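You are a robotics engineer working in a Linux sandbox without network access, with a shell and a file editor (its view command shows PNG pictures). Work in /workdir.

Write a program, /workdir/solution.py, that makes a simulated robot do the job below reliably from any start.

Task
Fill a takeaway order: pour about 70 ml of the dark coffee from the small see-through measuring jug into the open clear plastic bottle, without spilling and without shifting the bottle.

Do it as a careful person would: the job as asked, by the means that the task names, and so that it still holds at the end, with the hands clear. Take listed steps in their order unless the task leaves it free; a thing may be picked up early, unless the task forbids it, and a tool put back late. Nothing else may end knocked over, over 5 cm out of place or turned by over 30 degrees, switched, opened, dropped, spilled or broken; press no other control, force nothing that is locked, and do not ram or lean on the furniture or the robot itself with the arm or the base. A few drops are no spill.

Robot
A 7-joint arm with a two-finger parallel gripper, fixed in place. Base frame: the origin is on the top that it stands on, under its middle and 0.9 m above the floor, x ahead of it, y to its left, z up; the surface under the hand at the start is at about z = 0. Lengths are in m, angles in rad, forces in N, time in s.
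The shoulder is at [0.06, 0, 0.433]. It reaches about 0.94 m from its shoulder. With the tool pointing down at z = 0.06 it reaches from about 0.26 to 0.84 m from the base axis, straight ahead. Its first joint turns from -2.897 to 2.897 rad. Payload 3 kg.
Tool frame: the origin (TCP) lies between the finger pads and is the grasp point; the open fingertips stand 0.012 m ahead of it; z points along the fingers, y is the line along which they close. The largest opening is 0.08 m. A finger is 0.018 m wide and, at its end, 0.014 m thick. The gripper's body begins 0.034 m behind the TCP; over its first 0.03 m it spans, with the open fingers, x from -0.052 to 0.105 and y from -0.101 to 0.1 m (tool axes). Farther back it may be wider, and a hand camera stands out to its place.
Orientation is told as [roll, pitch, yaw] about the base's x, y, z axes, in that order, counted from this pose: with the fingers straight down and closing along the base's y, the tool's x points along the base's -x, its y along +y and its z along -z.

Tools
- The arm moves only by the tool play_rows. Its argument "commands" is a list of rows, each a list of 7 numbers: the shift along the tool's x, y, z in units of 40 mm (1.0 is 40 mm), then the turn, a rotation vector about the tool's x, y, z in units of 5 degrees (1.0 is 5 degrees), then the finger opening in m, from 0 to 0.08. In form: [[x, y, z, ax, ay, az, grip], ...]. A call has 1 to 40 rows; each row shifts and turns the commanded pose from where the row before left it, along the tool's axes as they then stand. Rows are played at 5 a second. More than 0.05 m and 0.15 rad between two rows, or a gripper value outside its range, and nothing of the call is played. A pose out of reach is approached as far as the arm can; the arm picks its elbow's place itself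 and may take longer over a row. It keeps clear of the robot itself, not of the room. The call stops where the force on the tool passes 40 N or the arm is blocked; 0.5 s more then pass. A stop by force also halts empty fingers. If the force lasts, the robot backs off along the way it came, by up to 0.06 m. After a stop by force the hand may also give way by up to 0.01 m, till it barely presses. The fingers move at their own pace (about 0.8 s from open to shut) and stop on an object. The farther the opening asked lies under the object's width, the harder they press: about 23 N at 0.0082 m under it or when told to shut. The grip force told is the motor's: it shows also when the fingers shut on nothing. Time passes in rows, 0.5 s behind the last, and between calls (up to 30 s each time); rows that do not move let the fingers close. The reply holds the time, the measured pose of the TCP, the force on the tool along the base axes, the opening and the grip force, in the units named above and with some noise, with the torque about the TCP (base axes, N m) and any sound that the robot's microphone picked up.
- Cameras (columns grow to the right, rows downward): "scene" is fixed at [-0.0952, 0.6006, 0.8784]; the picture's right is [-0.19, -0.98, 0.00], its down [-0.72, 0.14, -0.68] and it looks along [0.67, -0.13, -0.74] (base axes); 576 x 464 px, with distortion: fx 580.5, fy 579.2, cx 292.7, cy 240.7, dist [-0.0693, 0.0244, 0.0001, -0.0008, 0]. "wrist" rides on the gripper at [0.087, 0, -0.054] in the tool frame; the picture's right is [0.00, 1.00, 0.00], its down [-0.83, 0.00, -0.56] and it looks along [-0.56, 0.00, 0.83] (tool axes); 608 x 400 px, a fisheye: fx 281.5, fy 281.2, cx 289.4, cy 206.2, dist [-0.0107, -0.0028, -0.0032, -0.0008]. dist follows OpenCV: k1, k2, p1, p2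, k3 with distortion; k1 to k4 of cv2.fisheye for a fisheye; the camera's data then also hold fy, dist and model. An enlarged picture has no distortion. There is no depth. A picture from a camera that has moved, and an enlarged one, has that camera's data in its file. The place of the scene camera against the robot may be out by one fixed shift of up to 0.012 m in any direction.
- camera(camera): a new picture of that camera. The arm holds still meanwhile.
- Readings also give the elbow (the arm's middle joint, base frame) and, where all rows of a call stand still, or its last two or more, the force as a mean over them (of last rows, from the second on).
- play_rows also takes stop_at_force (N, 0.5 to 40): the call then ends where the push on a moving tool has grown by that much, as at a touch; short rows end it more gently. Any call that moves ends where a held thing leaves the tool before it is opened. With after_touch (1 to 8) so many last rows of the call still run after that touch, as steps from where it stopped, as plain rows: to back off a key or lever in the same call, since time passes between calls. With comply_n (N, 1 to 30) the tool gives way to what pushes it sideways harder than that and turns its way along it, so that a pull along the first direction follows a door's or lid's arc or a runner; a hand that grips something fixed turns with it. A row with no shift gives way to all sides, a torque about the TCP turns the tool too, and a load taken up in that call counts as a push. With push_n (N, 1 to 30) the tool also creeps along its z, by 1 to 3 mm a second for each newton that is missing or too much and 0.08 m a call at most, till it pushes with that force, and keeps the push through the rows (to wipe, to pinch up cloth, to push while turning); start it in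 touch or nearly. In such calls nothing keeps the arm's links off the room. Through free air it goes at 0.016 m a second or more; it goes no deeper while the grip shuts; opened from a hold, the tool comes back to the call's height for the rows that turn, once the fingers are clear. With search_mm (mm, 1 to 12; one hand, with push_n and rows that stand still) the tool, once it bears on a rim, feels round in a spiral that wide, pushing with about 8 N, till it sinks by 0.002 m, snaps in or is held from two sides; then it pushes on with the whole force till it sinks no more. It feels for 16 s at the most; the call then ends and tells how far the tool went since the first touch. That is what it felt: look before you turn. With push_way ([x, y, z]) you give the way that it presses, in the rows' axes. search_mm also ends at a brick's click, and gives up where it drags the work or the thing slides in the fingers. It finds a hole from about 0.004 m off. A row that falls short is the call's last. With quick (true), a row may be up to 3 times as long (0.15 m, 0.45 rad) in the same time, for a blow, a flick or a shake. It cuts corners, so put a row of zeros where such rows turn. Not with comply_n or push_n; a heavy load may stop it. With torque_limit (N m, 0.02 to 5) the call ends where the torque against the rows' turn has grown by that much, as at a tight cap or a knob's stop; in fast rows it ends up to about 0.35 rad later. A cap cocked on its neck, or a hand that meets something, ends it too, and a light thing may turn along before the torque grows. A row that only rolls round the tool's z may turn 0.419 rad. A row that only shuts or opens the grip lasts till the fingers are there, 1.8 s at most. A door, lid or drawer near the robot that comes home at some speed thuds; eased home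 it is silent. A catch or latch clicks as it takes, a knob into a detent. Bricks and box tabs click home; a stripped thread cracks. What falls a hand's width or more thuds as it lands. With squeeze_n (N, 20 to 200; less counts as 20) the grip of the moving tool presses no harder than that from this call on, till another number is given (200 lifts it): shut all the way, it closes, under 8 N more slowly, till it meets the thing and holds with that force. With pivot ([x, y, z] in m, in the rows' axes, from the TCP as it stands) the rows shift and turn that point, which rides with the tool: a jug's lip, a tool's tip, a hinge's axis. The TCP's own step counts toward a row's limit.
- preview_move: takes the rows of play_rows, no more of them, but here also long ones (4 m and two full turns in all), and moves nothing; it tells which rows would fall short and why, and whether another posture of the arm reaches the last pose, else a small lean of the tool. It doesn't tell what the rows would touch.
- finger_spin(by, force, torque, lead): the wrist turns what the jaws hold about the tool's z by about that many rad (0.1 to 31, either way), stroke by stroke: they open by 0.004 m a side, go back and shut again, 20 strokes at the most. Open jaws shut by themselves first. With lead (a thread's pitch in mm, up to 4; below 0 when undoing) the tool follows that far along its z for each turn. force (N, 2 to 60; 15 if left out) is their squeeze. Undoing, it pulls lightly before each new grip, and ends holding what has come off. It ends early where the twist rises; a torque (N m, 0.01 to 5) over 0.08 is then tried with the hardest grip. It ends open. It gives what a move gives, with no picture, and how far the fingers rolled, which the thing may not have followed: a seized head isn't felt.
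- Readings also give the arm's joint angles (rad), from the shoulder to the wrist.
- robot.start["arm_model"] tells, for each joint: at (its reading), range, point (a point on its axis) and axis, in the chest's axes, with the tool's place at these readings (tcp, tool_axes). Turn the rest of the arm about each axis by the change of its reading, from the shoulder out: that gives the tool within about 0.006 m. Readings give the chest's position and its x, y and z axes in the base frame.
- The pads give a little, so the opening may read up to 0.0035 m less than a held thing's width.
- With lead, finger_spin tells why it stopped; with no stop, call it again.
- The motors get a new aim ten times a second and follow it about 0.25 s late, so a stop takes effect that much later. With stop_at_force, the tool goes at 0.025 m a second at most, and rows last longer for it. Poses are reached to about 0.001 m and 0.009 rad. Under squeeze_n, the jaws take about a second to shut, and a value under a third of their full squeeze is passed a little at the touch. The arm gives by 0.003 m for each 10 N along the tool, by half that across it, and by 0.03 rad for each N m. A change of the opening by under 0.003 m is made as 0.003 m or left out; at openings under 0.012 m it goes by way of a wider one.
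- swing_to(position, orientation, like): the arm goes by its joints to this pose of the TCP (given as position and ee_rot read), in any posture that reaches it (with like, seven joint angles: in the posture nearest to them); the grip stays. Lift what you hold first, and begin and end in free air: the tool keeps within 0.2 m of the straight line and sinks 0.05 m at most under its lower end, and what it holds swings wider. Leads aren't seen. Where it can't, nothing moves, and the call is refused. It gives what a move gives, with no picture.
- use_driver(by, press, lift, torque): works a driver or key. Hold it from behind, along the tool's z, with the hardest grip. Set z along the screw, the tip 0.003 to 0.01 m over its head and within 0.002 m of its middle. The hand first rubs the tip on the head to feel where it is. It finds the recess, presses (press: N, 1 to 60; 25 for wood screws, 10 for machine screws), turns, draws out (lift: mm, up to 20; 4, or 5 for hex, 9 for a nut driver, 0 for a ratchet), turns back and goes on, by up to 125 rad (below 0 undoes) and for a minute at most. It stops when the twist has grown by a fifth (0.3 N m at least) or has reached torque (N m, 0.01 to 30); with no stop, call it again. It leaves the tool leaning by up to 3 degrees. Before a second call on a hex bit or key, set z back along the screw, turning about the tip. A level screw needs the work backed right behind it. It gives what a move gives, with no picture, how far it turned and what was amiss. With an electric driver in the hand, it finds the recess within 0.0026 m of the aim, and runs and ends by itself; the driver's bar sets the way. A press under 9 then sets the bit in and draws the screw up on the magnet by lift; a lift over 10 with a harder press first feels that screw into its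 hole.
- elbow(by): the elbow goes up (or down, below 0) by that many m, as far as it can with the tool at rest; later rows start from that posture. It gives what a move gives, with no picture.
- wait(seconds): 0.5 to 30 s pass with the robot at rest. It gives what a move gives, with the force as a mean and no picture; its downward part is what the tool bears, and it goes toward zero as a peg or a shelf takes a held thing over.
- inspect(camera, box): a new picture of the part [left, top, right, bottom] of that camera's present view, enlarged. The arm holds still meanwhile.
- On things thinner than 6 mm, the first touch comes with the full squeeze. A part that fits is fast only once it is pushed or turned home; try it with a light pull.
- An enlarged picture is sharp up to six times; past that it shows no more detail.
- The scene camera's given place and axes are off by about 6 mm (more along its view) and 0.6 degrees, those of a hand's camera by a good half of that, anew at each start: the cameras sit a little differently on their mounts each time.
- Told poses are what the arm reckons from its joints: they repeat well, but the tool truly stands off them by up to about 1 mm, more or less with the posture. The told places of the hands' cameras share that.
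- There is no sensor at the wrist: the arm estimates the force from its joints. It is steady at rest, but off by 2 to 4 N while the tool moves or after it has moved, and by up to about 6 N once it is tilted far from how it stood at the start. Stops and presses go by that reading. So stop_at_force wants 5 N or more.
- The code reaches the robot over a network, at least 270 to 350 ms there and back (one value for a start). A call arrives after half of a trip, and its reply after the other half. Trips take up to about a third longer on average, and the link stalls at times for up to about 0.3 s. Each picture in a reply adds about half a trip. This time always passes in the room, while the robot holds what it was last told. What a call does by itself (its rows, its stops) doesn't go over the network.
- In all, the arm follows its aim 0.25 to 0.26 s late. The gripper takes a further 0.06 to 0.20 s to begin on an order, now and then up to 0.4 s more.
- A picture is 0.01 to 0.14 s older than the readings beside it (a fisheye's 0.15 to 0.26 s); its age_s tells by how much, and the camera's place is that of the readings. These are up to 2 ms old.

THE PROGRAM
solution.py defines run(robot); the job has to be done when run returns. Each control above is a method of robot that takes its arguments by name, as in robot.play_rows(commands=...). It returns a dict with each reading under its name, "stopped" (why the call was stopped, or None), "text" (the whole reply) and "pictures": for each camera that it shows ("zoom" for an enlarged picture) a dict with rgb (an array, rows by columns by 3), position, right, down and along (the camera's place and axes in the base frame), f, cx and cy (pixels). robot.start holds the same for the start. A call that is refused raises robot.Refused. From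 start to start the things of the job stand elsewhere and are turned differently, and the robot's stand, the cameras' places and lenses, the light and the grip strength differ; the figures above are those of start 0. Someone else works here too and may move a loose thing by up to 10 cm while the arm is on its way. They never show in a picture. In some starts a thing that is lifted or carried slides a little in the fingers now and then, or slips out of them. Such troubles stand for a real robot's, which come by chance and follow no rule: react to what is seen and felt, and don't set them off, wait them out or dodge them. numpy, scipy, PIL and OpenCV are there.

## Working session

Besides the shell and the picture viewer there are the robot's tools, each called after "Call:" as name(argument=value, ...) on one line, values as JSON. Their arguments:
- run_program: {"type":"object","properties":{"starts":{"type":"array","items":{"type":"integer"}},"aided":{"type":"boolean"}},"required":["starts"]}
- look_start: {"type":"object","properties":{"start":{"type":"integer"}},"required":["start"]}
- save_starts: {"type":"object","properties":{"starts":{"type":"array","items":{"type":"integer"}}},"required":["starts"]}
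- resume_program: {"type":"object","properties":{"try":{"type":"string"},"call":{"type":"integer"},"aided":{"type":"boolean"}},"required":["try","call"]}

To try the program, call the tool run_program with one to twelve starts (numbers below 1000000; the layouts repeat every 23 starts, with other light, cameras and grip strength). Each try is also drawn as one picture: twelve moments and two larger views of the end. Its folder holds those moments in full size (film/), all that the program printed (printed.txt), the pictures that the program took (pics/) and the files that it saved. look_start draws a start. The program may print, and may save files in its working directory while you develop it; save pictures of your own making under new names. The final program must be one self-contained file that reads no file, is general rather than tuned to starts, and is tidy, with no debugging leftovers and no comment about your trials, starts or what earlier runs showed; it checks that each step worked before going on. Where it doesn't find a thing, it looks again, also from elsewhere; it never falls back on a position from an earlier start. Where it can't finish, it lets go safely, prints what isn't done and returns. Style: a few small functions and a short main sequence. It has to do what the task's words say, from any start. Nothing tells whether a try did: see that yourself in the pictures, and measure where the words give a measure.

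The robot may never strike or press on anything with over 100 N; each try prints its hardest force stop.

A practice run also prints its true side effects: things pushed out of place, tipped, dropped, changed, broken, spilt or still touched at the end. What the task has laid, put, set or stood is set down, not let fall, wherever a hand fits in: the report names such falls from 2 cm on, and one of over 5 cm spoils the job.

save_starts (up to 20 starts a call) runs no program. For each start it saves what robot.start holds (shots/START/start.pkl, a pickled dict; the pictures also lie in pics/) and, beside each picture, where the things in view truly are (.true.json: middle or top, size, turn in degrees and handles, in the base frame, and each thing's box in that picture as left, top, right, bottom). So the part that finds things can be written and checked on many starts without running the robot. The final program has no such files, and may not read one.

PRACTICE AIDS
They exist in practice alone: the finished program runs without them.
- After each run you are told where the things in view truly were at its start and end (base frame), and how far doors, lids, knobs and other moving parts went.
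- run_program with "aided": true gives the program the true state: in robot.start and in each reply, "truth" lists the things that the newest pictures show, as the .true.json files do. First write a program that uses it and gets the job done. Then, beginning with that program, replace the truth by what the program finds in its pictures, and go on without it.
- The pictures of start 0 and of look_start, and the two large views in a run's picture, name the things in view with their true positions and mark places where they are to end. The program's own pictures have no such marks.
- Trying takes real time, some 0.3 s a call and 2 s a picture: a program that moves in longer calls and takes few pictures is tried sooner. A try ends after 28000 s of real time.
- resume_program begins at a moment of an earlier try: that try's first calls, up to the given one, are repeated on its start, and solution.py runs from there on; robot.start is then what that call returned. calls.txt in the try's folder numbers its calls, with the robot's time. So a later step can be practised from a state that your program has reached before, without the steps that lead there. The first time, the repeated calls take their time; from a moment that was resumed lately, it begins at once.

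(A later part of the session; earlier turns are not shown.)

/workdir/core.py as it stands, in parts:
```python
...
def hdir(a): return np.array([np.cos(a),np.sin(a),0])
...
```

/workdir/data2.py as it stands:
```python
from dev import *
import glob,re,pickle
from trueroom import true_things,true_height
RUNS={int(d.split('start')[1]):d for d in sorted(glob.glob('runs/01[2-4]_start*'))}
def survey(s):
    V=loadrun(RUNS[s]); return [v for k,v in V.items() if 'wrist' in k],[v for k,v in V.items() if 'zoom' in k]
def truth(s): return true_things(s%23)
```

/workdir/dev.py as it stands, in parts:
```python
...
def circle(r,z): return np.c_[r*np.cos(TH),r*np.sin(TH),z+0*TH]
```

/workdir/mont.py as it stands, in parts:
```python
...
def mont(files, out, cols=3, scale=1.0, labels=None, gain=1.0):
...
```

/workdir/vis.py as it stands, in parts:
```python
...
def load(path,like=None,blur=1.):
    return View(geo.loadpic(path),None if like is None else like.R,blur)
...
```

```bash
cd /workdir && ls && cat core.py && cat find.py && cat exp.py
```

```text
F.pkl
R.pkl
X.pkl
core.py
data.py
data2.py
det.py
det2.py
dev.py
devlib.py
exp.py
find.py
fit.py
geo.py
jugm.py
kin.py
meas.py
mont.py
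pics
plan0.py
plan1.py
room.py
runs
shape0.npy
shape0.py
shots
solution.py
start0
summ.py
t1.py
trueroom.py
vis.py
viz
import numpy as np, cv2, pickle
from scipy import ndimage as ndi
from scipy.optimize import least_squares
from scipy.spatial.transform import Rotation
DEG=np.pi/180
def turn(v):
    v=np.asarray(v,float); return Rotation.from_rotvec(v.reshape(-1,3)).as_matrix().reshape(*v.shape,3)
def rotvec(R): return Rotation.from_matrix(R.reshape(-1,3,3)).as_rotvec().reshape(R.shape[:-1])
def frame(p=(0,0,0),R=np.eye(3)):
    p=np.asarray(p,float); T=np.zeros(np.broadcast_shapes(p.shape[:-1],R.shape[:-2])+(4,4))
    T[...,:3,:3],T[...,:3,3],T[...,3,3]=R,p,1
    return T
def apply(T,P): return P@T[...,:3,:3].swapaxes(-1,-2)+T[...,None,:3,3]
def heading(yaw,tilt=0): return turn(np.multiply.outer(yaw,[0,0,1]))@turn(np.multiply.outer(tilt,[0,1,0]))
inv=np.linalg.inv
DOWN=np.diag([1.,-1,-1]); R0=np.diag([-1.,1,-1])
def tool_of(r): return frame(r['position'],Rotation.from_euler('xyz',r['ee_rot']).as_matrix()@R0)
def hdir(a): return np.array([np.cos(a),np.sin(a),0])
class View:
    def __init__(s,pic,tool,blur=.8):
        s.pic,s.tool=pic,tool; s.pos=np.array(pic['position'],float)
        s.axes=Rotation.from_matrix([pic['right'],pic['down'],pic['along']]).as_matrix()
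        s.img=np.log(cv2.GaussianBlur(pic['rgb'].astype(np.float32),(0,0),blur)+12)
    def pixels(s,P,fix=np.zeros(6)):
        p=s.pic; R=s.tool[:3,:3]; d=(P-s.pos-R@fix[:3])@(s.axes@turn(-R@fix[3:])).T
        r=np.hypot(d[...,0],d[...,1])+1e-9; t=np.minimum(np.arctan2(r,d[...,2]),1.4)
        m=t*np.polyval([*p['dist'][::-1],1],t*t) if p.get('model')=='fisheye' else np.tan(t)
        return d[...,:2]*(m/r)[...,None]*[p['f'],p.get('fy',p['f'])]+[p['cx'],p['cy']]
    def sample(s,uv,img=None):
        img=s.img if img is None else img
        m=uv.reshape(-1,uv.shape[-2],2).astype(np.float32)
        return cv2.remap(img,m,None,cv2.INTER_LINEAR,borderValue=(np.nan,)*4).reshape(*uv.shape[:-1],-1)
def edges(v,P,half,fix,reach,win=5):
    uv=v.pixels(P,fix); t=np.gradient(uv,axis=0); n=t[:,::-1]*[1,-1]/(np.linalg.norm(t,axis=1)[:,None]+1e-9)
    sc=v.pic['f']/np.linalg.norm(P-v.pos,axis=1)
    d=np.linspace(-reach,reach,41); E=0
    for sg in (1,-1):
        c=uv[:,None]+((d+sg*half)*sc[:,None])[...,None]*n[:,None]
        g=v.sample(c+n[:,None])-v.sample(c-n[:,None])
        E=E+np.linalg.norm(ndi.uniform_filter1d(np.nan_to_num(g),win,axis=0,mode='nearest'),axis=-1)
    k=E[:,1:-1].argmax(1)+1; i=np.arange(len(k)); a,b,c=E[i,k-1],E[i,k],E[i,k+1]
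    off=d[k]+(d[1]-d[0])*np.clip((a-c)/(2*(a-2*b+c)-1e-9),-1,1)
    w=(b-np.median(E,1))/(b+.02)
    return uv+(off*sc)[:,None]*n,n*(w/sc)[:,None],off
TH=np.arange(-180,180,3.)*DEG
_r=.0428+.0045*np.exp(-(TH/.236)**2); RIM=np.c_[_r*np.cos(TH),_r*np.sin(TH),.1212+0*TH]
LIP=np.array([.0473,0,.1212])
class Arm:
    def __init__(s,robot): s.robot=robot; s.r=robot.start; s.grip=.08
    @property
    def pose(s): return tool_of(s.r)
    def go(s,way,step=.03,angle=.1,**kw):
        rows=[]; T=s.pose
        for G in way:
            A=T; w=rotvec(A[:3,:3].T@G[:3,:3]); d=G[:3,3]-A[:3,3]
            n=max(1,int(np.ceil(max(np.linalg.norm(d)/step,np.linalg.norm(w)/angle))))
            for f in np.arange(1,n+1)/n:
                N=frame(A[:3,3]+f*d,A[:3,:3]@turn(f*w)); S=inv(T)@N; T=N
                rows.append([*(S[:3,3]/.04).tolist(),*(rotvec(S[:3,:3])/(5*DEG)).tolist(),s.grip])
        for i in range(0,len(rows),40):
            s.r=s.robot.play_rows(commands=rows[i:i+40],**kw)
            if s.r['stopped']: print('STOP',s.r['stopped']); break
        E=inv(s.pose)@way[-1]
        if np.linalg.norm(E[:3,3])>.003 or np.linalg.norm(rotvec(E[:3,:3]))>.02: print('short',E[:3,3].round(4),rotvec(E[:3,:3]).round(3),s.r['joint angles'])
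    def swing(s,T,like):
        s.r=s.robot.swing_to(position=T[:3,3].tolist(),orientation=Rotation.from_matrix(T[:3,:3]@R0).as_euler('xyz').tolist(),like=[float(v) for v in like])
    def fingers(s,g,n=3,**kw):
        s.grip=g; s.r=s.robot.play_rows(commands=[[0,0,0,0,0,0,g]]*n,**kw)
    def look(s,cam='wrist'):
        s.last=s.robot.camera(camera=cam); return View(s.last['pictures'][cam],s.pose)
    def zoom(s,v,c,rad,cam='wrist'):
        u=v.pixels(np.asarray(c,float)); h=v.pic['f']*rad/np.linalg.norm(c-v.pos); H,W=v.img.shape[:2]
        s.last=s.robot.inspect(camera=cam,box=[int(a) for a in np.clip([*(u-h),*(u+h)],0,[W,H,W,H])])
        return View(s.last['pictures']['zoom'],s.pose,1.2)
    def perch(s,a):
        s.swing(frame([.06,0,.5]+.47*hdir(a),heading(a+np.pi)@DOWN),[a,-.28,0,2.19,0,1.23,0])
def thing(r,name): return next(t for t in r['truth'] if t['name']==name)
def held(v,G,fix,y,reaches=(.006,.003,.0015)):
    """jug pose in the tool frame"""
    def pose(y): return frame(y[:3])@frame(R=turn(y[3:]))@inv(G)
    for reach in reaches:
        t,n,off=edges(v,apply(v.tool@pose(y),RIM),.0011,fix,reach)
        def res(y):
            e=((v.pixels(apply(v.tool@pose(y),RIM),fix)-t)*n).sum(1)/.0003
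            return np.r_[e/(1+e*e)**.25,y[:3]/.0005,y[3:]/[.005,.1,.005]]
        y=least_squares(res,y,x_scale=.001).x
    return y,pose(y)
STRIDE=18*DEG; STEP=.0025
XY=np.stack(np.meshgrid(*[np.arange(-.4,1.05,STEP)]*2,indexing='ij'),-1)
def bearing(p): return np.arctan2(p[1],p[0]-.06)
def in_sight(v,uv):
    du,dv=np.moveaxis(uv-[v.pic['cx'],v.pic['cy']],-1,0)
    return (np.hypot(du,dv)<295)&(uv[...,1]>2)&(uv[...,1]<np.where((abs(du)>55)&(abs(du)<200),283,345))
def layer(v,z,weights):
    uv=v.pixels(np.dstack([XY,np.full(XY.shape[:2],z)]))
    return np.where(in_sight(v,uv),v.sample(uv)@np.float32(weights),np.nan)
def around(im,r):
    return np.array([cv2.warpAffine(im,np.float32([[1,0,r*np.sin(a)/STEP],[0,1,r*np.cos(a)/STEP]]),im.shape[::-1],borderValue=np.nan) for a in np.arange(16)*np.pi/8])
def cues(v):
    def milky(z,r0,r1,full):
        b=layer(v,z,[-1,0,1]); return np.clip((around(b,r0)-around(b,r1))/full,-1,1).mean(0)
    g=layer(v,.152,[1/3]*3)
    ring=np.clip((np.minimum(around(g,.0123),around(g,.0243))-around(g,.0183))/.1,-.3,1).mean(0)
    c=np.stack([milky(.121,.04,.05,.05),milky(.03,.028,.046,.08),ring,(milky(.04,.022,.038,.06)+milky(.1,.022,.038,.06))/2])
    return ndi.maximum_filter(np.nan_to_num(c,nan=-9),(1,2,2))+0*c
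def spot(C):
    c=np.maximum(np.nansum(C,0)/np.maximum(np.isfinite(C).sum(0),2.5),0)
    maps=np.sqrt(c[0]*c[1]),np.sqrt(c[2]*c[3])
    return [(XY.reshape(-1,2)[m.argmax()],m.max()) for m in maps]
def run(robot):
    arm=Arm(robot); st=robot.start; sc=st['pictures']['scene']
    aim=np.array(sc['position'])-np.array(sc['along'])*sc['position'][2]/sc['along'][2]
    centre=(bearing(aim)+bearing(st['position']))/2; views={}; C=[]
    for spread in (2,2):
        mid=round(centre/STRIDE)
        for k in range(mid-spread,mid+spread+1):
            if k in views: continue
            try: arm.perch(k*STRIDE)
            except robot.Refused as e: print(k,str(e)[:80]); continue
            views[k]=arm.look(); C.append(cues(views[k]))
        if not C: return
        (j,sj),(b,sb)=spot(C); centre=(bearing(j)+bearing(b))/2
        print(len(C),j.round(3),round(sj,2),b.round(3),round(sb,2))
    arm.perch(centre); v=arm.look(); arm.zoom(v,np.r_[j,.075],.1); arm.zoom(v,np.r_[b,.1],.09)
    a=centre
    arm.swing(frame([.06,0,.5]+.63*hdir(a),heading(a,-28*DEG)@DOWN),[a,.3,0,1.5,0,1.5,-np.pi]); print(arm.r['joint angles'])
    v=arm.look(); arm.zoom(v,np.r_[j,.075],.1); arm.zoom(v,np.r_[b,.1],.09)
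```

```bash
cd /workdir && cat room.py && cat fit.py && cat jugm.py && cat kin.py && cat plan1.py
```

```text
from data2 import *
from trueroom import true_height
CELL=.01
def in_sight(v,uv):
    du,dv=np.moveaxis(uv-[v.pic['cx'],v.pic['cy']],-1,0)
    return (np.hypot(du,dv)<295)&(uv[...,1]>2)&(uv[...,1]<np.where((abs(du)>55)&(abs(du)<200),283,345))
def sort_pixels(v,ref,known):
    """per pixel: open floor or counter, wall, solid"""
    L=np.log(cv2.GaussianBlur(v.pic['rgb'].astype(np.float32),(0,0),1.5)+3)-ref
    g,yellow,red=L.mean(2),L[...,1]-L[...,2],L[...,0]-L[...,1]
    busy=cv2.blur(np.hypot(cv2.Sobel(g,-1,1,0),cv2.Sobel(g,-1,0,1))/8,(5,5))>.03
    wall=(yellow>.3)&(red>.04)&(red<.27)
    parts,_=ndi.label(~busy&(g>-.9)&(yellow<=.3))
    size=np.bincount(parts.ravel()); light=np.bincount(parts.ravel(),g.ravel())/size
    clear=ndi.binary_dilation(((size>3000)&(light>-.3))[parts]&(parts>0),iterations=3)&~wall
    out=np.dstack([clear,wall,~clear&~wall,red>.27]).astype(np.float32)
    for P in known: cv2.fillConvexPoly(out,cv2.convexHull(v.pixels(P).astype(np.int32)),(1,0,0,0))
    return out
def heights(V,J,B):
    known=[np.r_[circle(.042,0),circle(.052,.125),circle(.012,.12)+[*(-.069*hdir(J[2]))],circle(.012,.03)+[*(-.069*hdir(J[2]))]]+[*J[:2],0],np.r_[circle(.036,0),circle(.036,.12),circle(.026,.17)]+[*B,0]]
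    P=np.concatenate([circle(r,0)+[*p[:2],0] for p in(J,B) for r in(.08,.11)])
    ref=np.log(np.exp(np.nanmedian(np.concatenate([v.sample(v.pixels(P)) for v in V]),0))-9)
    corner=np.r_[((J[:2]+B)/2-.6).round(2),0]
    G=corner+np.moveaxis(np.mgrid[:120,:120,:50],0,-1)*CELL
    votes=0
    for v in V:
        uv=v.pixels(G); votes=votes+np.nan_to_num(v.sample(uv,sort_pixels(v,ref,known)))*in_sight(v,uv)[...,None]
    seen=votes[...,:3].sum(-1); solid=(votes[...,2]>.7*seen)&(seen>1.5)
    for k in range(1,42): solid[...,k]|=(seen[...,k]<=1.5)&solid[...,k-1]
    H=np.cumprod(ndi.maximum_filter1d(solid,3,axis=2),axis=2).sum(-1)*CELL
    top=(((votes[...,3]>seen-.7)&(seen>3.5))*(np.arange(50)+1)).max(-1)*CELL
    H=ndi.grey_closing(np.maximum(H,ndi.maximum_filter(top,3)),5)
    xy=G[:,:,0,:2]; side=(votes[:,:,0,1]-votes[:,:,0,0])/np.maximum(seen[:,:,0],1); best=(0,)
    for a in np.arange(0,360,1.)*DEG:
        d=xy@hdir(a)[:2]; c=np.cumsum(np.histogram(d,np.arange(-2,2,.004),weights=side)[0][::-1])[::-1]
        if c.max()>best[0]: best=(c.max(),a,-2+.004*c.argmax())
    H[xy@hdir(best[1])[:2]>best[2]]=2
    return xy,H,best
if __name__=='__main__':
    import time; ims=[]; pics=[]; R={}
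    for s in RUNS:
        V,Z=survey(s); J,B=truth(s); t=time.time(); xy,H,best=heights(V,J,B); R[s]=xy,H
        T=true_height(s,xy[...,0],xy[...,1])
        print(s,round(best[1]/DEG),round(best[2],3),round(time.time()-t,1),end='; ')
        im=cv2.applyColorMap((np.clip(H/.5,0,1)*255).astype(np.uint8),cv2.COLORMAP_TURBO)[...,::-1]
        im=cv2.resize(im,None,fx=2.5,fy=2.5,interpolation=cv2.INTER_NEAREST); Tb=cv2.resize(T,None,fx=2.5,fy=2.5,interpolation=cv2.INTER_NEAREST)
        im[(ndi.maximum_filter(Tb,2)!=ndi.minimum_filter(Tb,2))]=255
        for p,r,c in((J,.043,(0,255,0)),(B,.03,(255,0,255))): cv2.circle(im,tuple(int(a) for a in((p[:2]-xy[0,0])/CELL*2.5)[::-1]),int(r*250),c,1)
        ims.append(im[::-1,::-1].copy()); pics.append((255*(cv2.resize(V[-1].pic['rgb'],None,fx=.6,fy=.6)/255)**.6).astype(np.uint8))
    mont([i[:220] for i in ims],'viz/a.png',6,labels=list(RUNS)); pickle.dump(R,open('R.pkl','wb'))
from data2 import *
def wall(th,w):
    r=.0318+.08*w+.0045*np.exp(-(th/.236)**2)*np.clip((w-.095)/.026,0,1)**2
    return np.stack([r*np.cos(th),r*np.sin(th),w+0*th],-1)
_k=np.array([[-.047,.113],[-.058,.113],[-.065,.110],[-.0685,.103],[-.0695,.075],[-.068,.06],[-.0645,.04]])
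_s=np.r_[0,np.cumsum(np.linalg.norm(np.diff(_k,axis=0),axis=1))]; _t=np.linspace(0,_s[-1],40)
HANDLE=np.c_[np.interp(_t,_s,_k[:,0]),0*_t,np.interp(_t,_s,_k[:,1])]
RING=circle(.0183,.152)
def response(v,P,half,fix,d):
    uv=v.pixels(P,fix); t=np.gradient(uv,axis=0); n=t[:,::-1]*[1,-1]/(np.linalg.norm(t,axis=1)[:,None]+1e-9)
    px=v.pic['f']/np.linalg.norm(P-v.pos,axis=1)[:,None]; E=1
    for side in (half,-half):
        c=uv[:,None]+((d+side)*px)[...,None]*n[:,None]
        g=np.nan_to_num(v.sample(c+n[:,None])-v.sample(c-n[:,None]))
        g=np.linalg.norm(ndi.uniform_filter1d(g,7,axis=0,mode='nearest'),axis=-1)
        E=E*np.sqrt((g+.005)/(g+.08))
    return uv,n,px,E
def trace(v,P,half,fix,reach):
    d=np.arange(-reach-.002,reach+.002,.0002); uv,n,px,E=response(v,P,half,fix,d); i=np.arange(len(P))
    S=np.mgrid[-1:1:31j,-1:1:31j].reshape(2,-1).T; S=S[np.hypot(*S.T)<=1]*reach
    at=S@n.T; at=at[E[i,np.rint((at-d[0])/.0002).astype(int)].sum(1).argmax()]
    k=np.where(abs(d-at[:,None])<.0012,E,0).argmax(1).clip(1,len(d)-2); a,b,c=E[i,k-1],E[i,k],E[i,k+1]
    off=d[k]+.0002*np.clip((a-c)/(2*(a-2*b+c)-1e-9),-1,1)
    return uv+off[:,None]*px*n,n/px*np.sqrt(b)[:,None],b
def adjust(model,x,sigma,reaches):
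    """model(x) -> fix, [(view, curve, half)]"""
    x0=np.array(x,float)
    for reach in reaches:
        fix,parts=model(x); seen=[trace(*p,fix,reach) for p in parts]
        def res(x):
            fix,parts=model(x)
            e=np.concatenate([((p[0].pixels(p[1],fix)-t)*n).sum(1) for p,(t,n,b) in zip(parts,seen)])/.0004
            return np.r_[e/(1+e*e)**.25,(x-x0)/sigma]
        r=least_squares(res,x,x_scale=sigma,max_nfev=12); x=r.x
    return x,[s[2].mean() for s in seen],r
def stand(x): return frame([x[0],x[1],0],heading(x[2]))
FIX=[.003]*3+[.005]*3
def locate(Zj,Zb,j,b):
    m=lambda x:(x[4:],[(v,circle(.0428,.1212)+[x[0],x[1],0],.0011) for v in Zj]+[(v,RING+[x[2],x[3],0],.0016) for v in Zb])
    x,q,_=adjust(m,np.r_[j,b,np.zeros(6)],[.02]*4+FIX,(.014,.003))
    best=lambda opts,curve,half:max(opts,key=lambda o:sum(response(v,curve(o),half,x[4:],np.array([-.0007,0,.0007]))[3].mean(0).max() for v in Zj))
    yaw=best(np.arange(0,360,1.5)*DEG,lambda a:apply(stand([*x[:2],a]),HANDLE),.0047)
    level=best(np.arange(.006,.08,.001),lambda h:wall(TH,h)+[*x[:2],0],0)
    def m(x):
        J=stand(x); return x[6:],[(v,apply(J,c),h) for v in Zj for c,h in((RIM,.0011),(HANDLE,.0047),(wall(TH,x[3]),0))]+[(v,RING+[x[4],x[5],0],.0016) for v in Zb]
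    y,q,r=adjust(m,np.r_[x[:2],yaw,level,x[2:4],np.zeros(6)],[.02,.02,.1,.01,.02,.02]+FIX,()) if 0 else (None,None,None)
    return adjust2(m,np.r_[x[:2],yaw,level,x[2:]],[.02,.02,.1,.01,.02,.02]+FIX),m
def adjust2(m,x,sigma):
    f=x[6:].copy()
    x0=x.copy(); x0[6:]=0
    for reach in (.002,.001):
        fix,parts=m(x); seen=[trace(*p,fix,reach) for p in parts]
        def res(x):
            fix,parts=m(x)
            e=np.concatenate([((p[0].pixels(p[1],fix)-t)*n).sum(1) for p,(t,n,b) in zip(parts,seen)])/.0004
            return np.r_[e/(1+e*e)**.25,(x-x0)/sigma]
        r=least_squares(res,x,x_scale=sigma,max_nfev=12); x=r.x
    return x,[s[2].mean() for s in seen],r
if __name__=='__main__':
    import time; from jugm import volume; rng=np.random.default_rng(0); ims=[]; out={}
    for s in RUNS:
        V,Z=survey(s); J,B=truth(s); t=time.time()
        (x,q,r),m=locate(Z[::2],Z[1::2],J[:2]+rng.normal(0,.003,2),B+rng.normal(0,.003,2)); out[s]=x
        print(s,'J',((x[:2]-J[:2])*1000).round(1),round(((x[2]-J[2]+np.pi)%(2*np.pi)-np.pi)/DEG,1),'B',((x[4:6]-B)*1000).round(1),'V',round(volume(np.array([0,0,1.]),x[3])),'fix',(x[6:]*1000).round(1),'q',np.round(q,2),round(r.cost),round(time.time()-t,1))
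    pickle.dump(out,open('X.pkl','wb'))
from vis import *
def wall(th,w):
    r=.0318+.08*w+.0045*np.exp(-(th/.236)**2)*np.clip((w-.095)/.026,0,1)**2
    return np.stack([r*np.cos(th),r*np.sin(th),w+0*th],-1)
TH=np.radians(np.arange(-180,180,3.))
_g=np.mgrid[-.046:.046:.001,-.0455:.046:.001,.0025:.121:.001].reshape(3,-1).T
CELLS=_g[np.hypot(_g[:,0],_g[:,1])<np.linalg.norm(wall(np.arctan2(_g[:,1],_g[:,0]),_g[:,2])[:,:2],axis=1)]
def volume(up,h): return np.clip((h-CELLS@up)/.001+.5,0,1).sum()*.001
def outline(up,h):
    w=np.full(len(TH),.05); ws=np.linspace(.002,.121,60)
    z=wall(TH[:,None],ws)@up
    w=np.array([np.interp(h,np.maximum.accumulate(a),ws) for a in z])
    P=wall(TH,w); low=(z[:,0]>h)
    e=up[:2]/(up[:2]@up[:2]+1e-12)
    P[low,:2]-=np.outer(P[low]@up-h,e)
    return P
if __name__=='__main__':
    print([round(volume(np.array([0,0,1.]),h)) for h in(.031,.0438,.056,.0676,.0792,.0898,.1004,.1106)])
    for t in range(50,90,2):
        up=np.array([-np.sin(np.radians(t)),0,np.cos(np.radians(t))]); print(t,round(volume(up,up@[.0462,0,.1215]),1),end='; ')
import numpy as np, pickle
from scipy.spatial.transform import Rotation as Rot
class Kin:
    def __init__(s,start):
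        m=start['arm_model']; o=np.array(start['chest position'])
        s.at,s.range=np.array(m['at']),np.array(m['range'])
        s.point=np.array(m['point'])+o; s.axis=np.array(m['axis']); s.axis/=np.linalg.norm(s.axis,axis=1)[:,None]
        s.tcp=np.array(m['tcp'])+o; s.R=Rot.from_matrix(np.array(m['tool_axes']).T).as_matrix()
    def fk(s,q):
        n=len(q); R=np.tile(np.eye(3),(n,1,1)); t=np.zeros((n,3)); P=[];A=[]
        for j in range(7):
            P.append(R@s.point[j]+t); A.append(R@s.axis[j])
            R=R@Rot.from_rotvec(np.outer(q[:,j]-s.at[j],s.axis[j])).as_matrix()
            t=P[-1]-R@s.point[j]
        return R@s.tcp+t,R@s.R,np.stack(P,1),np.stack(A,1)
    def ik(s,q,p,R,iters=3,lam=1e-3):
        for _ in range(iters):
            p0,R0,P,A=s.fk(q)
            e=np.concatenate([p-p0,Rot.from_matrix(R@R0.transpose(0,2,1)).as_rotvec()],1)
            J=np.concatenate([np.cross(A,p0[:,None]-P),A],2).transpose(0,2,1)
            dq=(J.transpose(0,2,1)@np.linalg.solve(J@J.transpose(0,2,1)+lam*np.eye(6),e[...,None]))[...,0]
            q=np.clip(q+dq,*s.range.T)
        return q
from plan0 import *
def plan(s,J=None,B=None,sides=(1,),tilts=(0,.4,.8),seeds=(0,)):
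    st=pickle.load(open(f'shots/{s}/start.pkl','rb')); K=Kin(st)
    if J is None: J,B=true_things(s)
    X,Y=np.meshgrid(G0[0]+np.arange(160)*RES,G0[1]+np.arange(160)*RES,indexing='ij')
    sdf=sdf_of(true_height(s,X,Y))
    a=np.arctan2(J[1],J[0]-.06)
    grasps=[(0,f) for f in(0,10,20,35,50,65)]+[(d,f) for d in(-55,-30,30,55) for f in(35,50,65)]
    c=np.array([(d,f,t,sd,e) for d,f in grasps for t in(0,1) for sd in sides for e in seeds],float); n=len(c)
    de,phi=np.radians(c[:,0]),np.radians(c[:,1]); g=np.where(de[:,None]==0,[-.066,0,.105],[-.069,0,.087])
    flip=np.where(c[:,3]>0,0,np.pi)
    Rg=toolR(de+flip,phi*c[:,3]); Rj=rotz(J[2]); pg=np.r_[J[:2],0]+g@Rj.T; R=Rj@Rg
    turn=wrap(J[2]+de+flip-a-np.pi); turn=turn-c[:,2]*2*np.pi*np.sign(turn)
    s0=np.tile([.06+.47*np.cos(a),.47*np.sin(a),.5,a+np.pi,0],(n,1))
    pre=np.c_[pg-.05*R[:,:,2],a+np.pi+turn,phi*c[:,3]]; hov=pre+[0,0,.13,0,0]
    way=lerp(s0,hov,20)+lerp(hov,pre,4)+lerp(pre,np.c_[pg,pre[:,3:]],3)
    q=np.tile([a,-.28,0,2.19,0,1.23,0],(n,1)); q[:,0]-=c[:,4]; q[:,2]+=c[:,4]; q=K.ik(q,s0[:,:3],toolR(s0[:,3],s0[:,4]),8)
    q,c1,e1,l1=sim(K,sdf,B,q,[(w[:,:3],toolR(w[:,3],w[:,4])) for w in way])
    good=(e1<.003)&(c1>0)&(l1>.05)
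    print(s,'GRASP',' '.join('%d/%d:%d'%(d,f,c1[good&(c[:,0]==d)&(c[:,1]==f)].max()*1000) for d,f in grasps if (good&(c[:,0]==d)&(c[:,1]==f)).any()))
    idx=np.array([(i,k,t,tc) for i in range(n) if good[i] for k in range(18) for t in(0,1) for tc in range(len(tilts))])
    if not len(idx): print(s,'no grasp'); return
    i=idx[:,0]; az=idx[:,1]*np.pi/9; turn=wrap(az-J[2]); turn=turn-idx[:,2]*2*np.pi*np.sign(turn)
    keep=abs(turn)<4.5; idx,i,az,turn=idx[keep],i[keep],az[keep],turn[keep]
    m=len(i); z=np.zeros(m); tc=np.array(tilts)[idx[:,3]]
    lip0=np.r_[J[:2],0]+Rj@LIP; u=np.c_[np.cos(az),np.sin(az)]
    w0=np.tile([*lip0,J[2],0],(m,1)); w1=w0+np.c_[z,z,z+.13,z,z]
    w2=np.c_[B-.04*u,z+.24,J[2]+turn,tc]; w3=np.c_[B-.02*u,z+.19,J[2]+turn,z+.8]; w4=np.c_[B-.003*u,z+.18,J[2]+turn,z+1.1]; w5=w4+[0,0,0,0,.35]
    way=lerp(w0,w1,3)+lerp(w1,w2,20); k=len(way); way+=lerp(w2,w3,6)+lerp(w3,w4,3)+lerp(w4,w5,3)
    poses=[];jug=[]
    for j,w in enumerate(way):
        Rw=rotz(w[:,3])@roty(w[:,4]); o=w[:,:3]-Rw@LIP
        poses.append((o+(Rw@g[i][...,None])[...,0],Rw@Rg[i])); jug.append((o,Rw,j<k))
    q2,c2,e2,l2=sim(K,sdf,B,q[i],poses,jug)
    cl=np.minimum(c1[i],c2); lim=np.minimum(l1[i],l2); ok=(e2<.003)&(lim>.05)
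    out=[]
    for d,f in grasps:
        sel=ok&(c[i,0]==d)&(c[i,1]==f)
        if sel.any() and cl[sel].max()>0.005: out.append('%d/%d:%d(%d)'%(d,f,cl[sel].max()*1000,len(set(idx[sel&(cl>min(.02,cl[sel].max()-.003)),1]))))
    print('    POUR',' '.join(out))
if __name__=='__main__':
    for s in range(23): plan(s,seeds=(-.9,0,.9))
```

```bash
cd /workdir && cat plan0.py trueroom.py data2.py dev.py mont.py; ls runs; cat shots/0/pics/*wrist.true.json | head -80
```

```text
import numpy as np, pickle, sys, time
from scipy import ndimage as ndi
from kin import *; from trueroom import *
UP=np.array([0,0,1.])
def rotz(a): return Rot.from_rotvec(np.multiply.outer(a,UP)).as_matrix()
def roty(a): return Rot.from_rotvec(np.multiply.outer(a,[0,1.,0])).as_matrix()
DOWN=np.diag([1.,-1,-1])
def toolR(az,phi): return rotz(az)@roty(-phi)@DOWN
LIP=np.array([.049,0,.121])
HAND=np.array([[0,y,-.064,.034] for y in(-.072,-.025,.025,.072)]+[[-.028,0,-.085,.026],[.087,0,-.056,.026],[.06,0,-.1,.02],[0,0,-.13,.06],[0,0,-.2,.055],[0,0,-.26,.05],[0,.02,-.015,.014],[0,-.02,-.015,.014]])
JUG=np.array([[0,0,.03,.04],[0,0,.09,.046]])
G0=np.array([-.5,-.3,0]);RES=.01
def sdf_of(H):
    occ=np.arange(90)*RES<H[...,None]
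    return (ndi.distance_transform_edt(~occ)-ndi.distance_transform_edt(occ))*RES
def bottle_dist(P,B):
    r=np.linalg.norm(P[...,:2]-B,axis=-1); z=P[...,2]
    d=lambda R,h:np.hypot(np.maximum(r-R,0),np.maximum(z-h,0))
    return np.minimum(d(.03,.125),d(.02,.168))
def sim(K,sdf,B,q,poses,jug=None):
    n=len(q); clear=np.full(n,1.); err=np.zeros(n); lim=np.full(n,9.)
    for i,(p,R) in enumerate(poses):
        q=K.ik(q,p,R,2,1e-4); p0,R0,P,A=K.fk(q)
        err=np.maximum(err,np.linalg.norm(p-p0,axis=1)+.1*np.linalg.norm(R-R0,axis=(1,2)))
        m=np.minimum(q-K.range[:,0],K.range[:,1]-q); m[:,3]=np.minimum(m[:,3],q[:,3]-.55); lim=np.minimum(lim,m.min(1))
        C=[p[:,None]+HAND[:,:3]@R.transpose(0,2,1),P[:,5:6],(P[:,5]-.1*A[:,4])[:,None],(P[:,5]-.2*A[:,4])[:,None]]; rad=[HAND[:,3],[.085,.1,.08]]
        C=np.concatenate(C,1); rad=np.concatenate(rad)
        d=np.minimum(ndi.map_coordinates(sdf,((C-G0)/RES).transpose(2,0,1),order=1,mode='nearest')-.005,bottle_dist(C,B))
        d=np.minimum(d,C[...,2])-rad
        clear=np.minimum(clear,d.min(1))
        if jug is not None:
            pj,Rj,withb=jug[i]; C=pj[:,None]+JUG[:,:3]@Rj.transpose(0,2,1)
            d=ndi.map_coordinates(sdf,((C-G0)/RES).transpose(2,0,1),order=1,mode='nearest')-.005
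            if withb: d=np.minimum(d,bottle_dist(C,B)+.02)
            clear=np.minimum(clear,(d-JUG[:,3]).min(1))
    return q,clear,err,lim
def lerp(a,b,n): return [a+(b-a)*t for t in np.linspace(0,1,n+1)[1:]]
wrap=lambda a:(a+np.pi)%(2*np.pi)-np.pi
def plan(s,J=None,B=None,verbose=True):
    st=pickle.load(open(f'shots/{s}/start.pkl','rb')); K=Kin(st)
    if J is None: J,B=true_things(s)
    X,Y=np.meshgrid(G0[0]+np.arange(160)*RES,G0[1]+np.arange(160)*RES,indexing='ij')
    sdf=sdf_of(true_height(s,X,Y))
    a=np.arctan2(J[1],J[0]-.06)
    grasps=[(0,f) for f in(0,10,20,30,40,50,60)]+[(d,f) for d in(-50,-25,25,50) for f in(40,60)]
    c=np.array([(d,f,t,h) for d,f in grasps for t in(0,1) for h in(.04,.19)],float); n=len(c)
    de,phi=np.radians(c[:,0]),np.radians(c[:,1]); g=np.where(de[:,None]==0,[-.066,0,.105],[-.069,0,.087])
    Rg=toolR(de,phi); Rj=rotz(J[2]); pg=np.r_[J[:2],0]+g@Rj.T; R=Rj@Rg
    turn=wrap(J[2]+de-a-np.pi); turn=turn-c[:,2]*2*np.pi*np.sign(turn)
    s0=np.tile([.06+.47*np.cos(a),.47*np.sin(a),.5,a+np.pi,0],(n,1))
    pre=np.c_[pg-.05*R[:,:,2],a+np.pi+turn,phi]; hov=pre+[0,0,.15,0,0]
    way=lerp(s0,hov,20)+lerp(hov,pre,4)+lerp(pre,np.c_[pg,pre[:,3:]],3)
    q=np.tile([a,-.28,0,2.19,0,1.23,0],(n,1))
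    q,c1,e1,l1=sim(K,sdf,B,q,[(w[:,:3],toolR(w[:,3],w[:,4])) for w in way])
    idx=np.array([(i,k,t) for i in range(n) if e1[i]<.003 and c1[i]>-.01 for k in range(24) for t in(0,1)])
    if not len(idx): print(s,'no grasp'); return
    i=idx[:,0]; az=idx[:,1]*np.pi/12; turn=wrap(az-J[2]); turn=turn-idx[:,2]*2*np.pi*np.sign(turn); m=len(i); z=np.zeros(m)
    lip0=np.r_[J[:2],0]+Rj@LIP; u=np.c_[np.cos(az),np.sin(az)]
    w0=np.tile([*lip0,J[2],0],(m,1)); w1=w0+np.c_[z,z,c[i,3],z,z]
    w2=np.c_[B-.05*u,np.maximum(w1[:,2],.2),J[2]+turn,z]; w3=np.c_[B-.02*u,z+.19,J[2]+turn,z+.8]; w4=np.c_[B-.003*u,z+.18,J[2]+turn,z+1.1]; w5=w4+[0,0,0,0,.35]
    w1b=w2.copy(); w1b[:,2]=w1[:,2]
    way=lerp(w0,w1,3)+lerp(w1,w1b,20)+lerp(w1b,w2,1); k=len(way); way+=lerp(w2,w3,6)+lerp(w3,w4,3)+lerp(w4,w5,3)
    poses=[];jug=[]
    for j,w in enumerate(way):
        Rw=rotz(w[:,3])@roty(w[:,4]); o=w[:,:3]-Rw@LIP
        poses.append((o+(Rw@g[i][...,None])[...,0],Rw@Rg[i])); jug.append((o,Rw,j<k))
    q2,c2,e2,l2=sim(K,sdf,B,q[i],poses,jug)
    cl=np.minimum(c1[i],c2); lim=np.minimum(l1[i],l2); ok=(e2<.003)&(lim>.05)
    out=[]
    for d,f in grasps:
        sel=ok&(c[i,0]==d)&(c[i,1]==f)
        if sel.any() and cl[sel].max()>0.005: out.append('%d/%d:%d(%d)'%(d,f,cl[sel].max()*1000,len(set(idx[sel&(cl>min(.02,cl[sel].max()-.003)),1]))))
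    print(s,' '.join(out))
if __name__=='__main__':
    for s in range(23): plan(s)
import numpy as np, geo
WY={0:.232,1:.232,2:.182,3:.132,4:.182,5:.182,6:.132,7:None,8:.182,9:.132,10:.232,11:.132,12:.182,13:.182,14:.132,15:.132,16:.182,17:.132,18:.182,19:.132,20:.182,21:.182,22:.132}
def true_height(s,X,Y):
    w=WY[s%23]
    if w is None:
        c,sn=np.cos(np.pi/4),np.sin(np.pi/4); dx,dy=X-.476,Y+.077
        X,Y=.392+c*dx-sn*dy,sn*dx+c*dy
    else: Y=Y-w
    H=np.zeros_like(X)
    def box(x0,x1,y0,y1,h): H[(X>x0)&(X<x1)&(Y>y0)&(Y<y1)&(H<h)]=h
    def cyl(x,y,r,h): H[(np.hypot(X-x,Y-y)<r)&(H<h)]=h
    box(.19,.594,-.17,.17,.115); box(.47,.594,-.17,.17,.28); cyl(.55,.02,.085,.36); cyl(.36,0,.125,.26); box(.15,.26,-.06,.06,.25)
    box(.28,.52,.72,.93,.47); cyl(.55,.605,.04,.135); box(.54,.56,.52,.6,.1); cyl(.29,.608,.019,.016); box(.645,9,-9,9,2)
    return H
def true_things(s):
    T=geo.truth(s); j=T['measuring jug']; az=np.radians(j['yaw'])+np.pi
    return np.array([j['centre'][0]+.016*np.cos(az),j['centre'][1]+.016*np.sin(az),az]),np.array(T['takeaway bottle']['centre'][:2])
from dev import *
import glob,re,pickle
from trueroom import true_things,true_height
RUNS={int(d.split('start')[1]):d for d in sorted(glob.glob('runs/01[2-4]_start*'))}
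def survey(s):
    V=loadrun(RUNS[s]); return [v for k,v in V.items() if 'wrist' in k],[v for k,v in V.items() if 'zoom' in k]
def truth(s): return true_things(s%23)
from core import *; import geo, glob; from mont import *
CAMAX=np.array([[0,1,0],[-.826,0,-.564],[-.564,0,.826]]).T; CAM=np.array([.087,0,-.054])
def loadv(path,like=None):
    pic=geo.loadpic(path)
    if like is None:
        R=Rotation.from_matrix(np.array([pic['right'],pic['down'],pic['along']]).T@CAMAX.T).as_matrix()
        return View(pic,frame(pic['position']-R@CAM,R))
    return View(pic,like.tool,1.2)
def loadrun(d):
    out={}; last=None
    for f in sorted(glob.glob(d+'/pics/*.png')):
        n=f.split('/')[-1][:-4]
        if 'wrist' in n: last=out[n]=loadv(f)
        elif 'zoom' in n: out[n]=loadv(f,last)
    return out
def draw(v,curves,fix=np.zeros(6),k=1.,gain=.6):
    im=cv2.resize((255*(v.pic['rgb']/255.)**gain).astype(np.uint8),None,fx=k,fy=k)
    for c,col in zip(curves,[(255,0,0),(0,255,0),(0,160,255),(255,0,255),(255,255,0)]*9):
        for u in (v.pixels(c,fix)+.5)*k-.5:
            if 0<=u[0]<im.shape[1]-1 and 0<=u[1]<im.shape[0]-1: im[int(round(u[1])),int(round(u[0]))]=col
    return im
def circle(r,z): return np.c_[r*np.cos(TH),r*np.sin(TH),z+0*TH]
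import sys, numpy as np
from PIL import Image, ImageDraw
def mont(files, out, cols=3, scale=1.0, labels=None, gain=1.0):
    ims=[Image.open(f).convert('RGB') if isinstance(f,str) else Image.fromarray(f) for f in files]
    w=max(i.width for i in ims);h=max(i.height for i in ims)
    w=int(w*scale);h=int(h*scale)
    rows=(len(ims)+cols-1)//cols
    M=Image.new('RGB',(w*cols,h*rows))
    for k,i in enumerate(ims):
        if gain!=1: i=Image.fromarray((255*(np.asarray(i)/255.)**(1/gain)).astype(np.uint8))
        i=i.resize((int(i.width*scale),int(i.height*scale)),Image.LANCZOS)
        ImageDraw.Draw(i).text((3,3),str(labels[k]) if labels else str(k),fill=(0,255,0))
        M.paste(i,((k%cols)*w,(k//cols)*h))
    M.save(out)
003_start1
003_start14
004_start13
005_start13
006_start0
006_start10
006_start5
006_start7
007_start0
007_start1
007_start10
007_start11
007_start2
007_start3
007_start4
007_start5
007_start6
007_start7
007_start8
007_start9
008_start10
008_start13
008_start14
008_start15
008_start16
008_start17
008_start18
008_start19
008_start20
008_start21
008_start22
008_start35
009_start10
010_start13
011_start13
012_start46
012_start52
012_start53
012_start66
012_start68
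013_start47
013_start48
013_start49
013_start50
013_start51
013_start54
013_start55
013_start56
013_start57
014_start58
014_start59
014_start60
014_start61
014_start62
014_start63
014_start64
014_start65
014_start67
{"time_s": 0.0, "things": [{"name": "measuring jug", "centre": [0.397, 0.777, 0.061], "size": [0.117, 0.085, 0.122], "yaw": 177.0, "tilt": 0, "foot_top_z": [0.0, 0.122], "handles": [[0.344, 0.779, 0.074]], "box": [474, 164, 528, 234]}, {"name": "takeaway bottle", "centre": [0.515, 0.65, 0.084], "size": [0.06, 0.06, 0.168], "yaw": -141.0, "tilt": 0, "foot_top_z": [0.0, 0.168], "box": [419, 210, 473, 280]}, {"name": "waffle iron lid", "centre": [0.361, 0.232, 0.227], "handles": [[0.163, 0.232, 0.236]], "moves": "turns", "axis": [0.0, 1.0, 0.0], "pivot": [0.476, 0.232, 0.257], "now": -0.0, "shut_open": [0.0, 86.0], "box": [131, 45, 315, 318]}, {"name": "butter lump", "centre": [0.547, 0.229, 0.31], "size": [0.106, 0.131, 0.052], "yaw": -90.0, "tilt": 0, "foot_top_z": [0.284, 0.336], "box": [198, 346, 269, 390]}, {"name": "steel dish", "centre": [0.552, 0.252, 0.3], "size": [0.144, 0.14, 0.041], "yaw": -90.0, "tilt": 0, "foot_top_z": [0.28, 0.321], "box": [200, 330, 301, 386]}, {"name": "pastry brush", "centre": [0.587, 0.293, 0.319], "size": [0.14, 0.022, 0.008], "yaw": 12.0, "tilt": 27, "foot_top_z": [0.284, 0.355], "box": [265, 353, 292, 406]}, {"name": "waffle heat dial", "centre": [0.182, 0.331, 0.064], "handles": [[0.176, 0.331, 0.064]], "moves": "turns", "axis": [1.0, 0.0, 0.0], "pivot": [0.189, 0.331, 0.064], "now": 0.0, "shut_open": [0.0, 210.0], "box": [291, 54, 317, 70]}, {"name": "waffle iron", "centre": [0.392, 0.232, 0.14], "size": [0.34, 0.403, 0.28], "yaw": -90.0, "tilt": 0, "foot_top_z": [0.0, 0.28], "box": [120, 68, 360, 357]}]}
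```

View /workdir/start0/pics/000_scene.png

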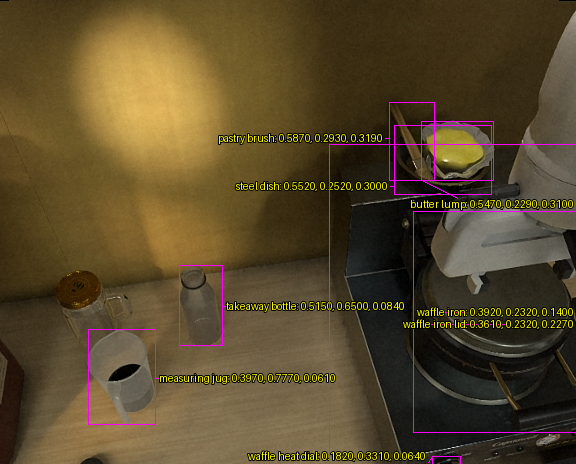

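```bash
cd /workdir && cat > lay.py <<'E'
from data2 import *
import matplotlib; matplotlib.use('Agg'); import matplotlib.pyplot as plt
E
python3 -c "import matplotlib" ; cat > lay.py <<'E'
from data2 import *
R=pickle.load(open('R.pkl','rb')); ims=[]
for s in sorted(R):
    J,B=truth(s); xy,H=R[s]
    k=400; X,Y=np.meshgrid(np.arange(.7,-.2,-1/k),np.arange(1.0,.1,-1/k),indexing='ij')
    Hm=ndi.map_coordinates(H,[(X-xy[0,0,0])/.01,(Y-xy[0,0,1])/.01],order=0)
    im=cv2.applyColorMap((np.clip(Hm/.5,0,1)*255).astype(np.uint8),cv2.COLORMAP_BONE)[...,::-1].copy()
    px=lambda p:(int((1.0-p[1])*k),int((.7-p[0])*k))
    cv2.circle(im,px(J),int(.043*k),(0,255,0),1); cv2.line(im,px(J[:2]-.043*hdir(J[2])[:2]),px(J[:2]-.073*hdir(J[2])[:2]),(0,255,0),3); cv2.circle(im,px(B),12,(255,0,255),2)
    cv2.circle(im,px((.06,0)),int(.8*k),(90,90,0),1)
    ims.append(im)
mont(ims,'viz/a.png',6,scale=.75,labels=[s%23 for s in sorted(R)])
E
python3 lay.py
```

```text
Traceback (most recent call last):
  File "<string>", line 1, in <module>
    import matplotlib
ModuleNotFoundError: No module named 'matplotlib'
```

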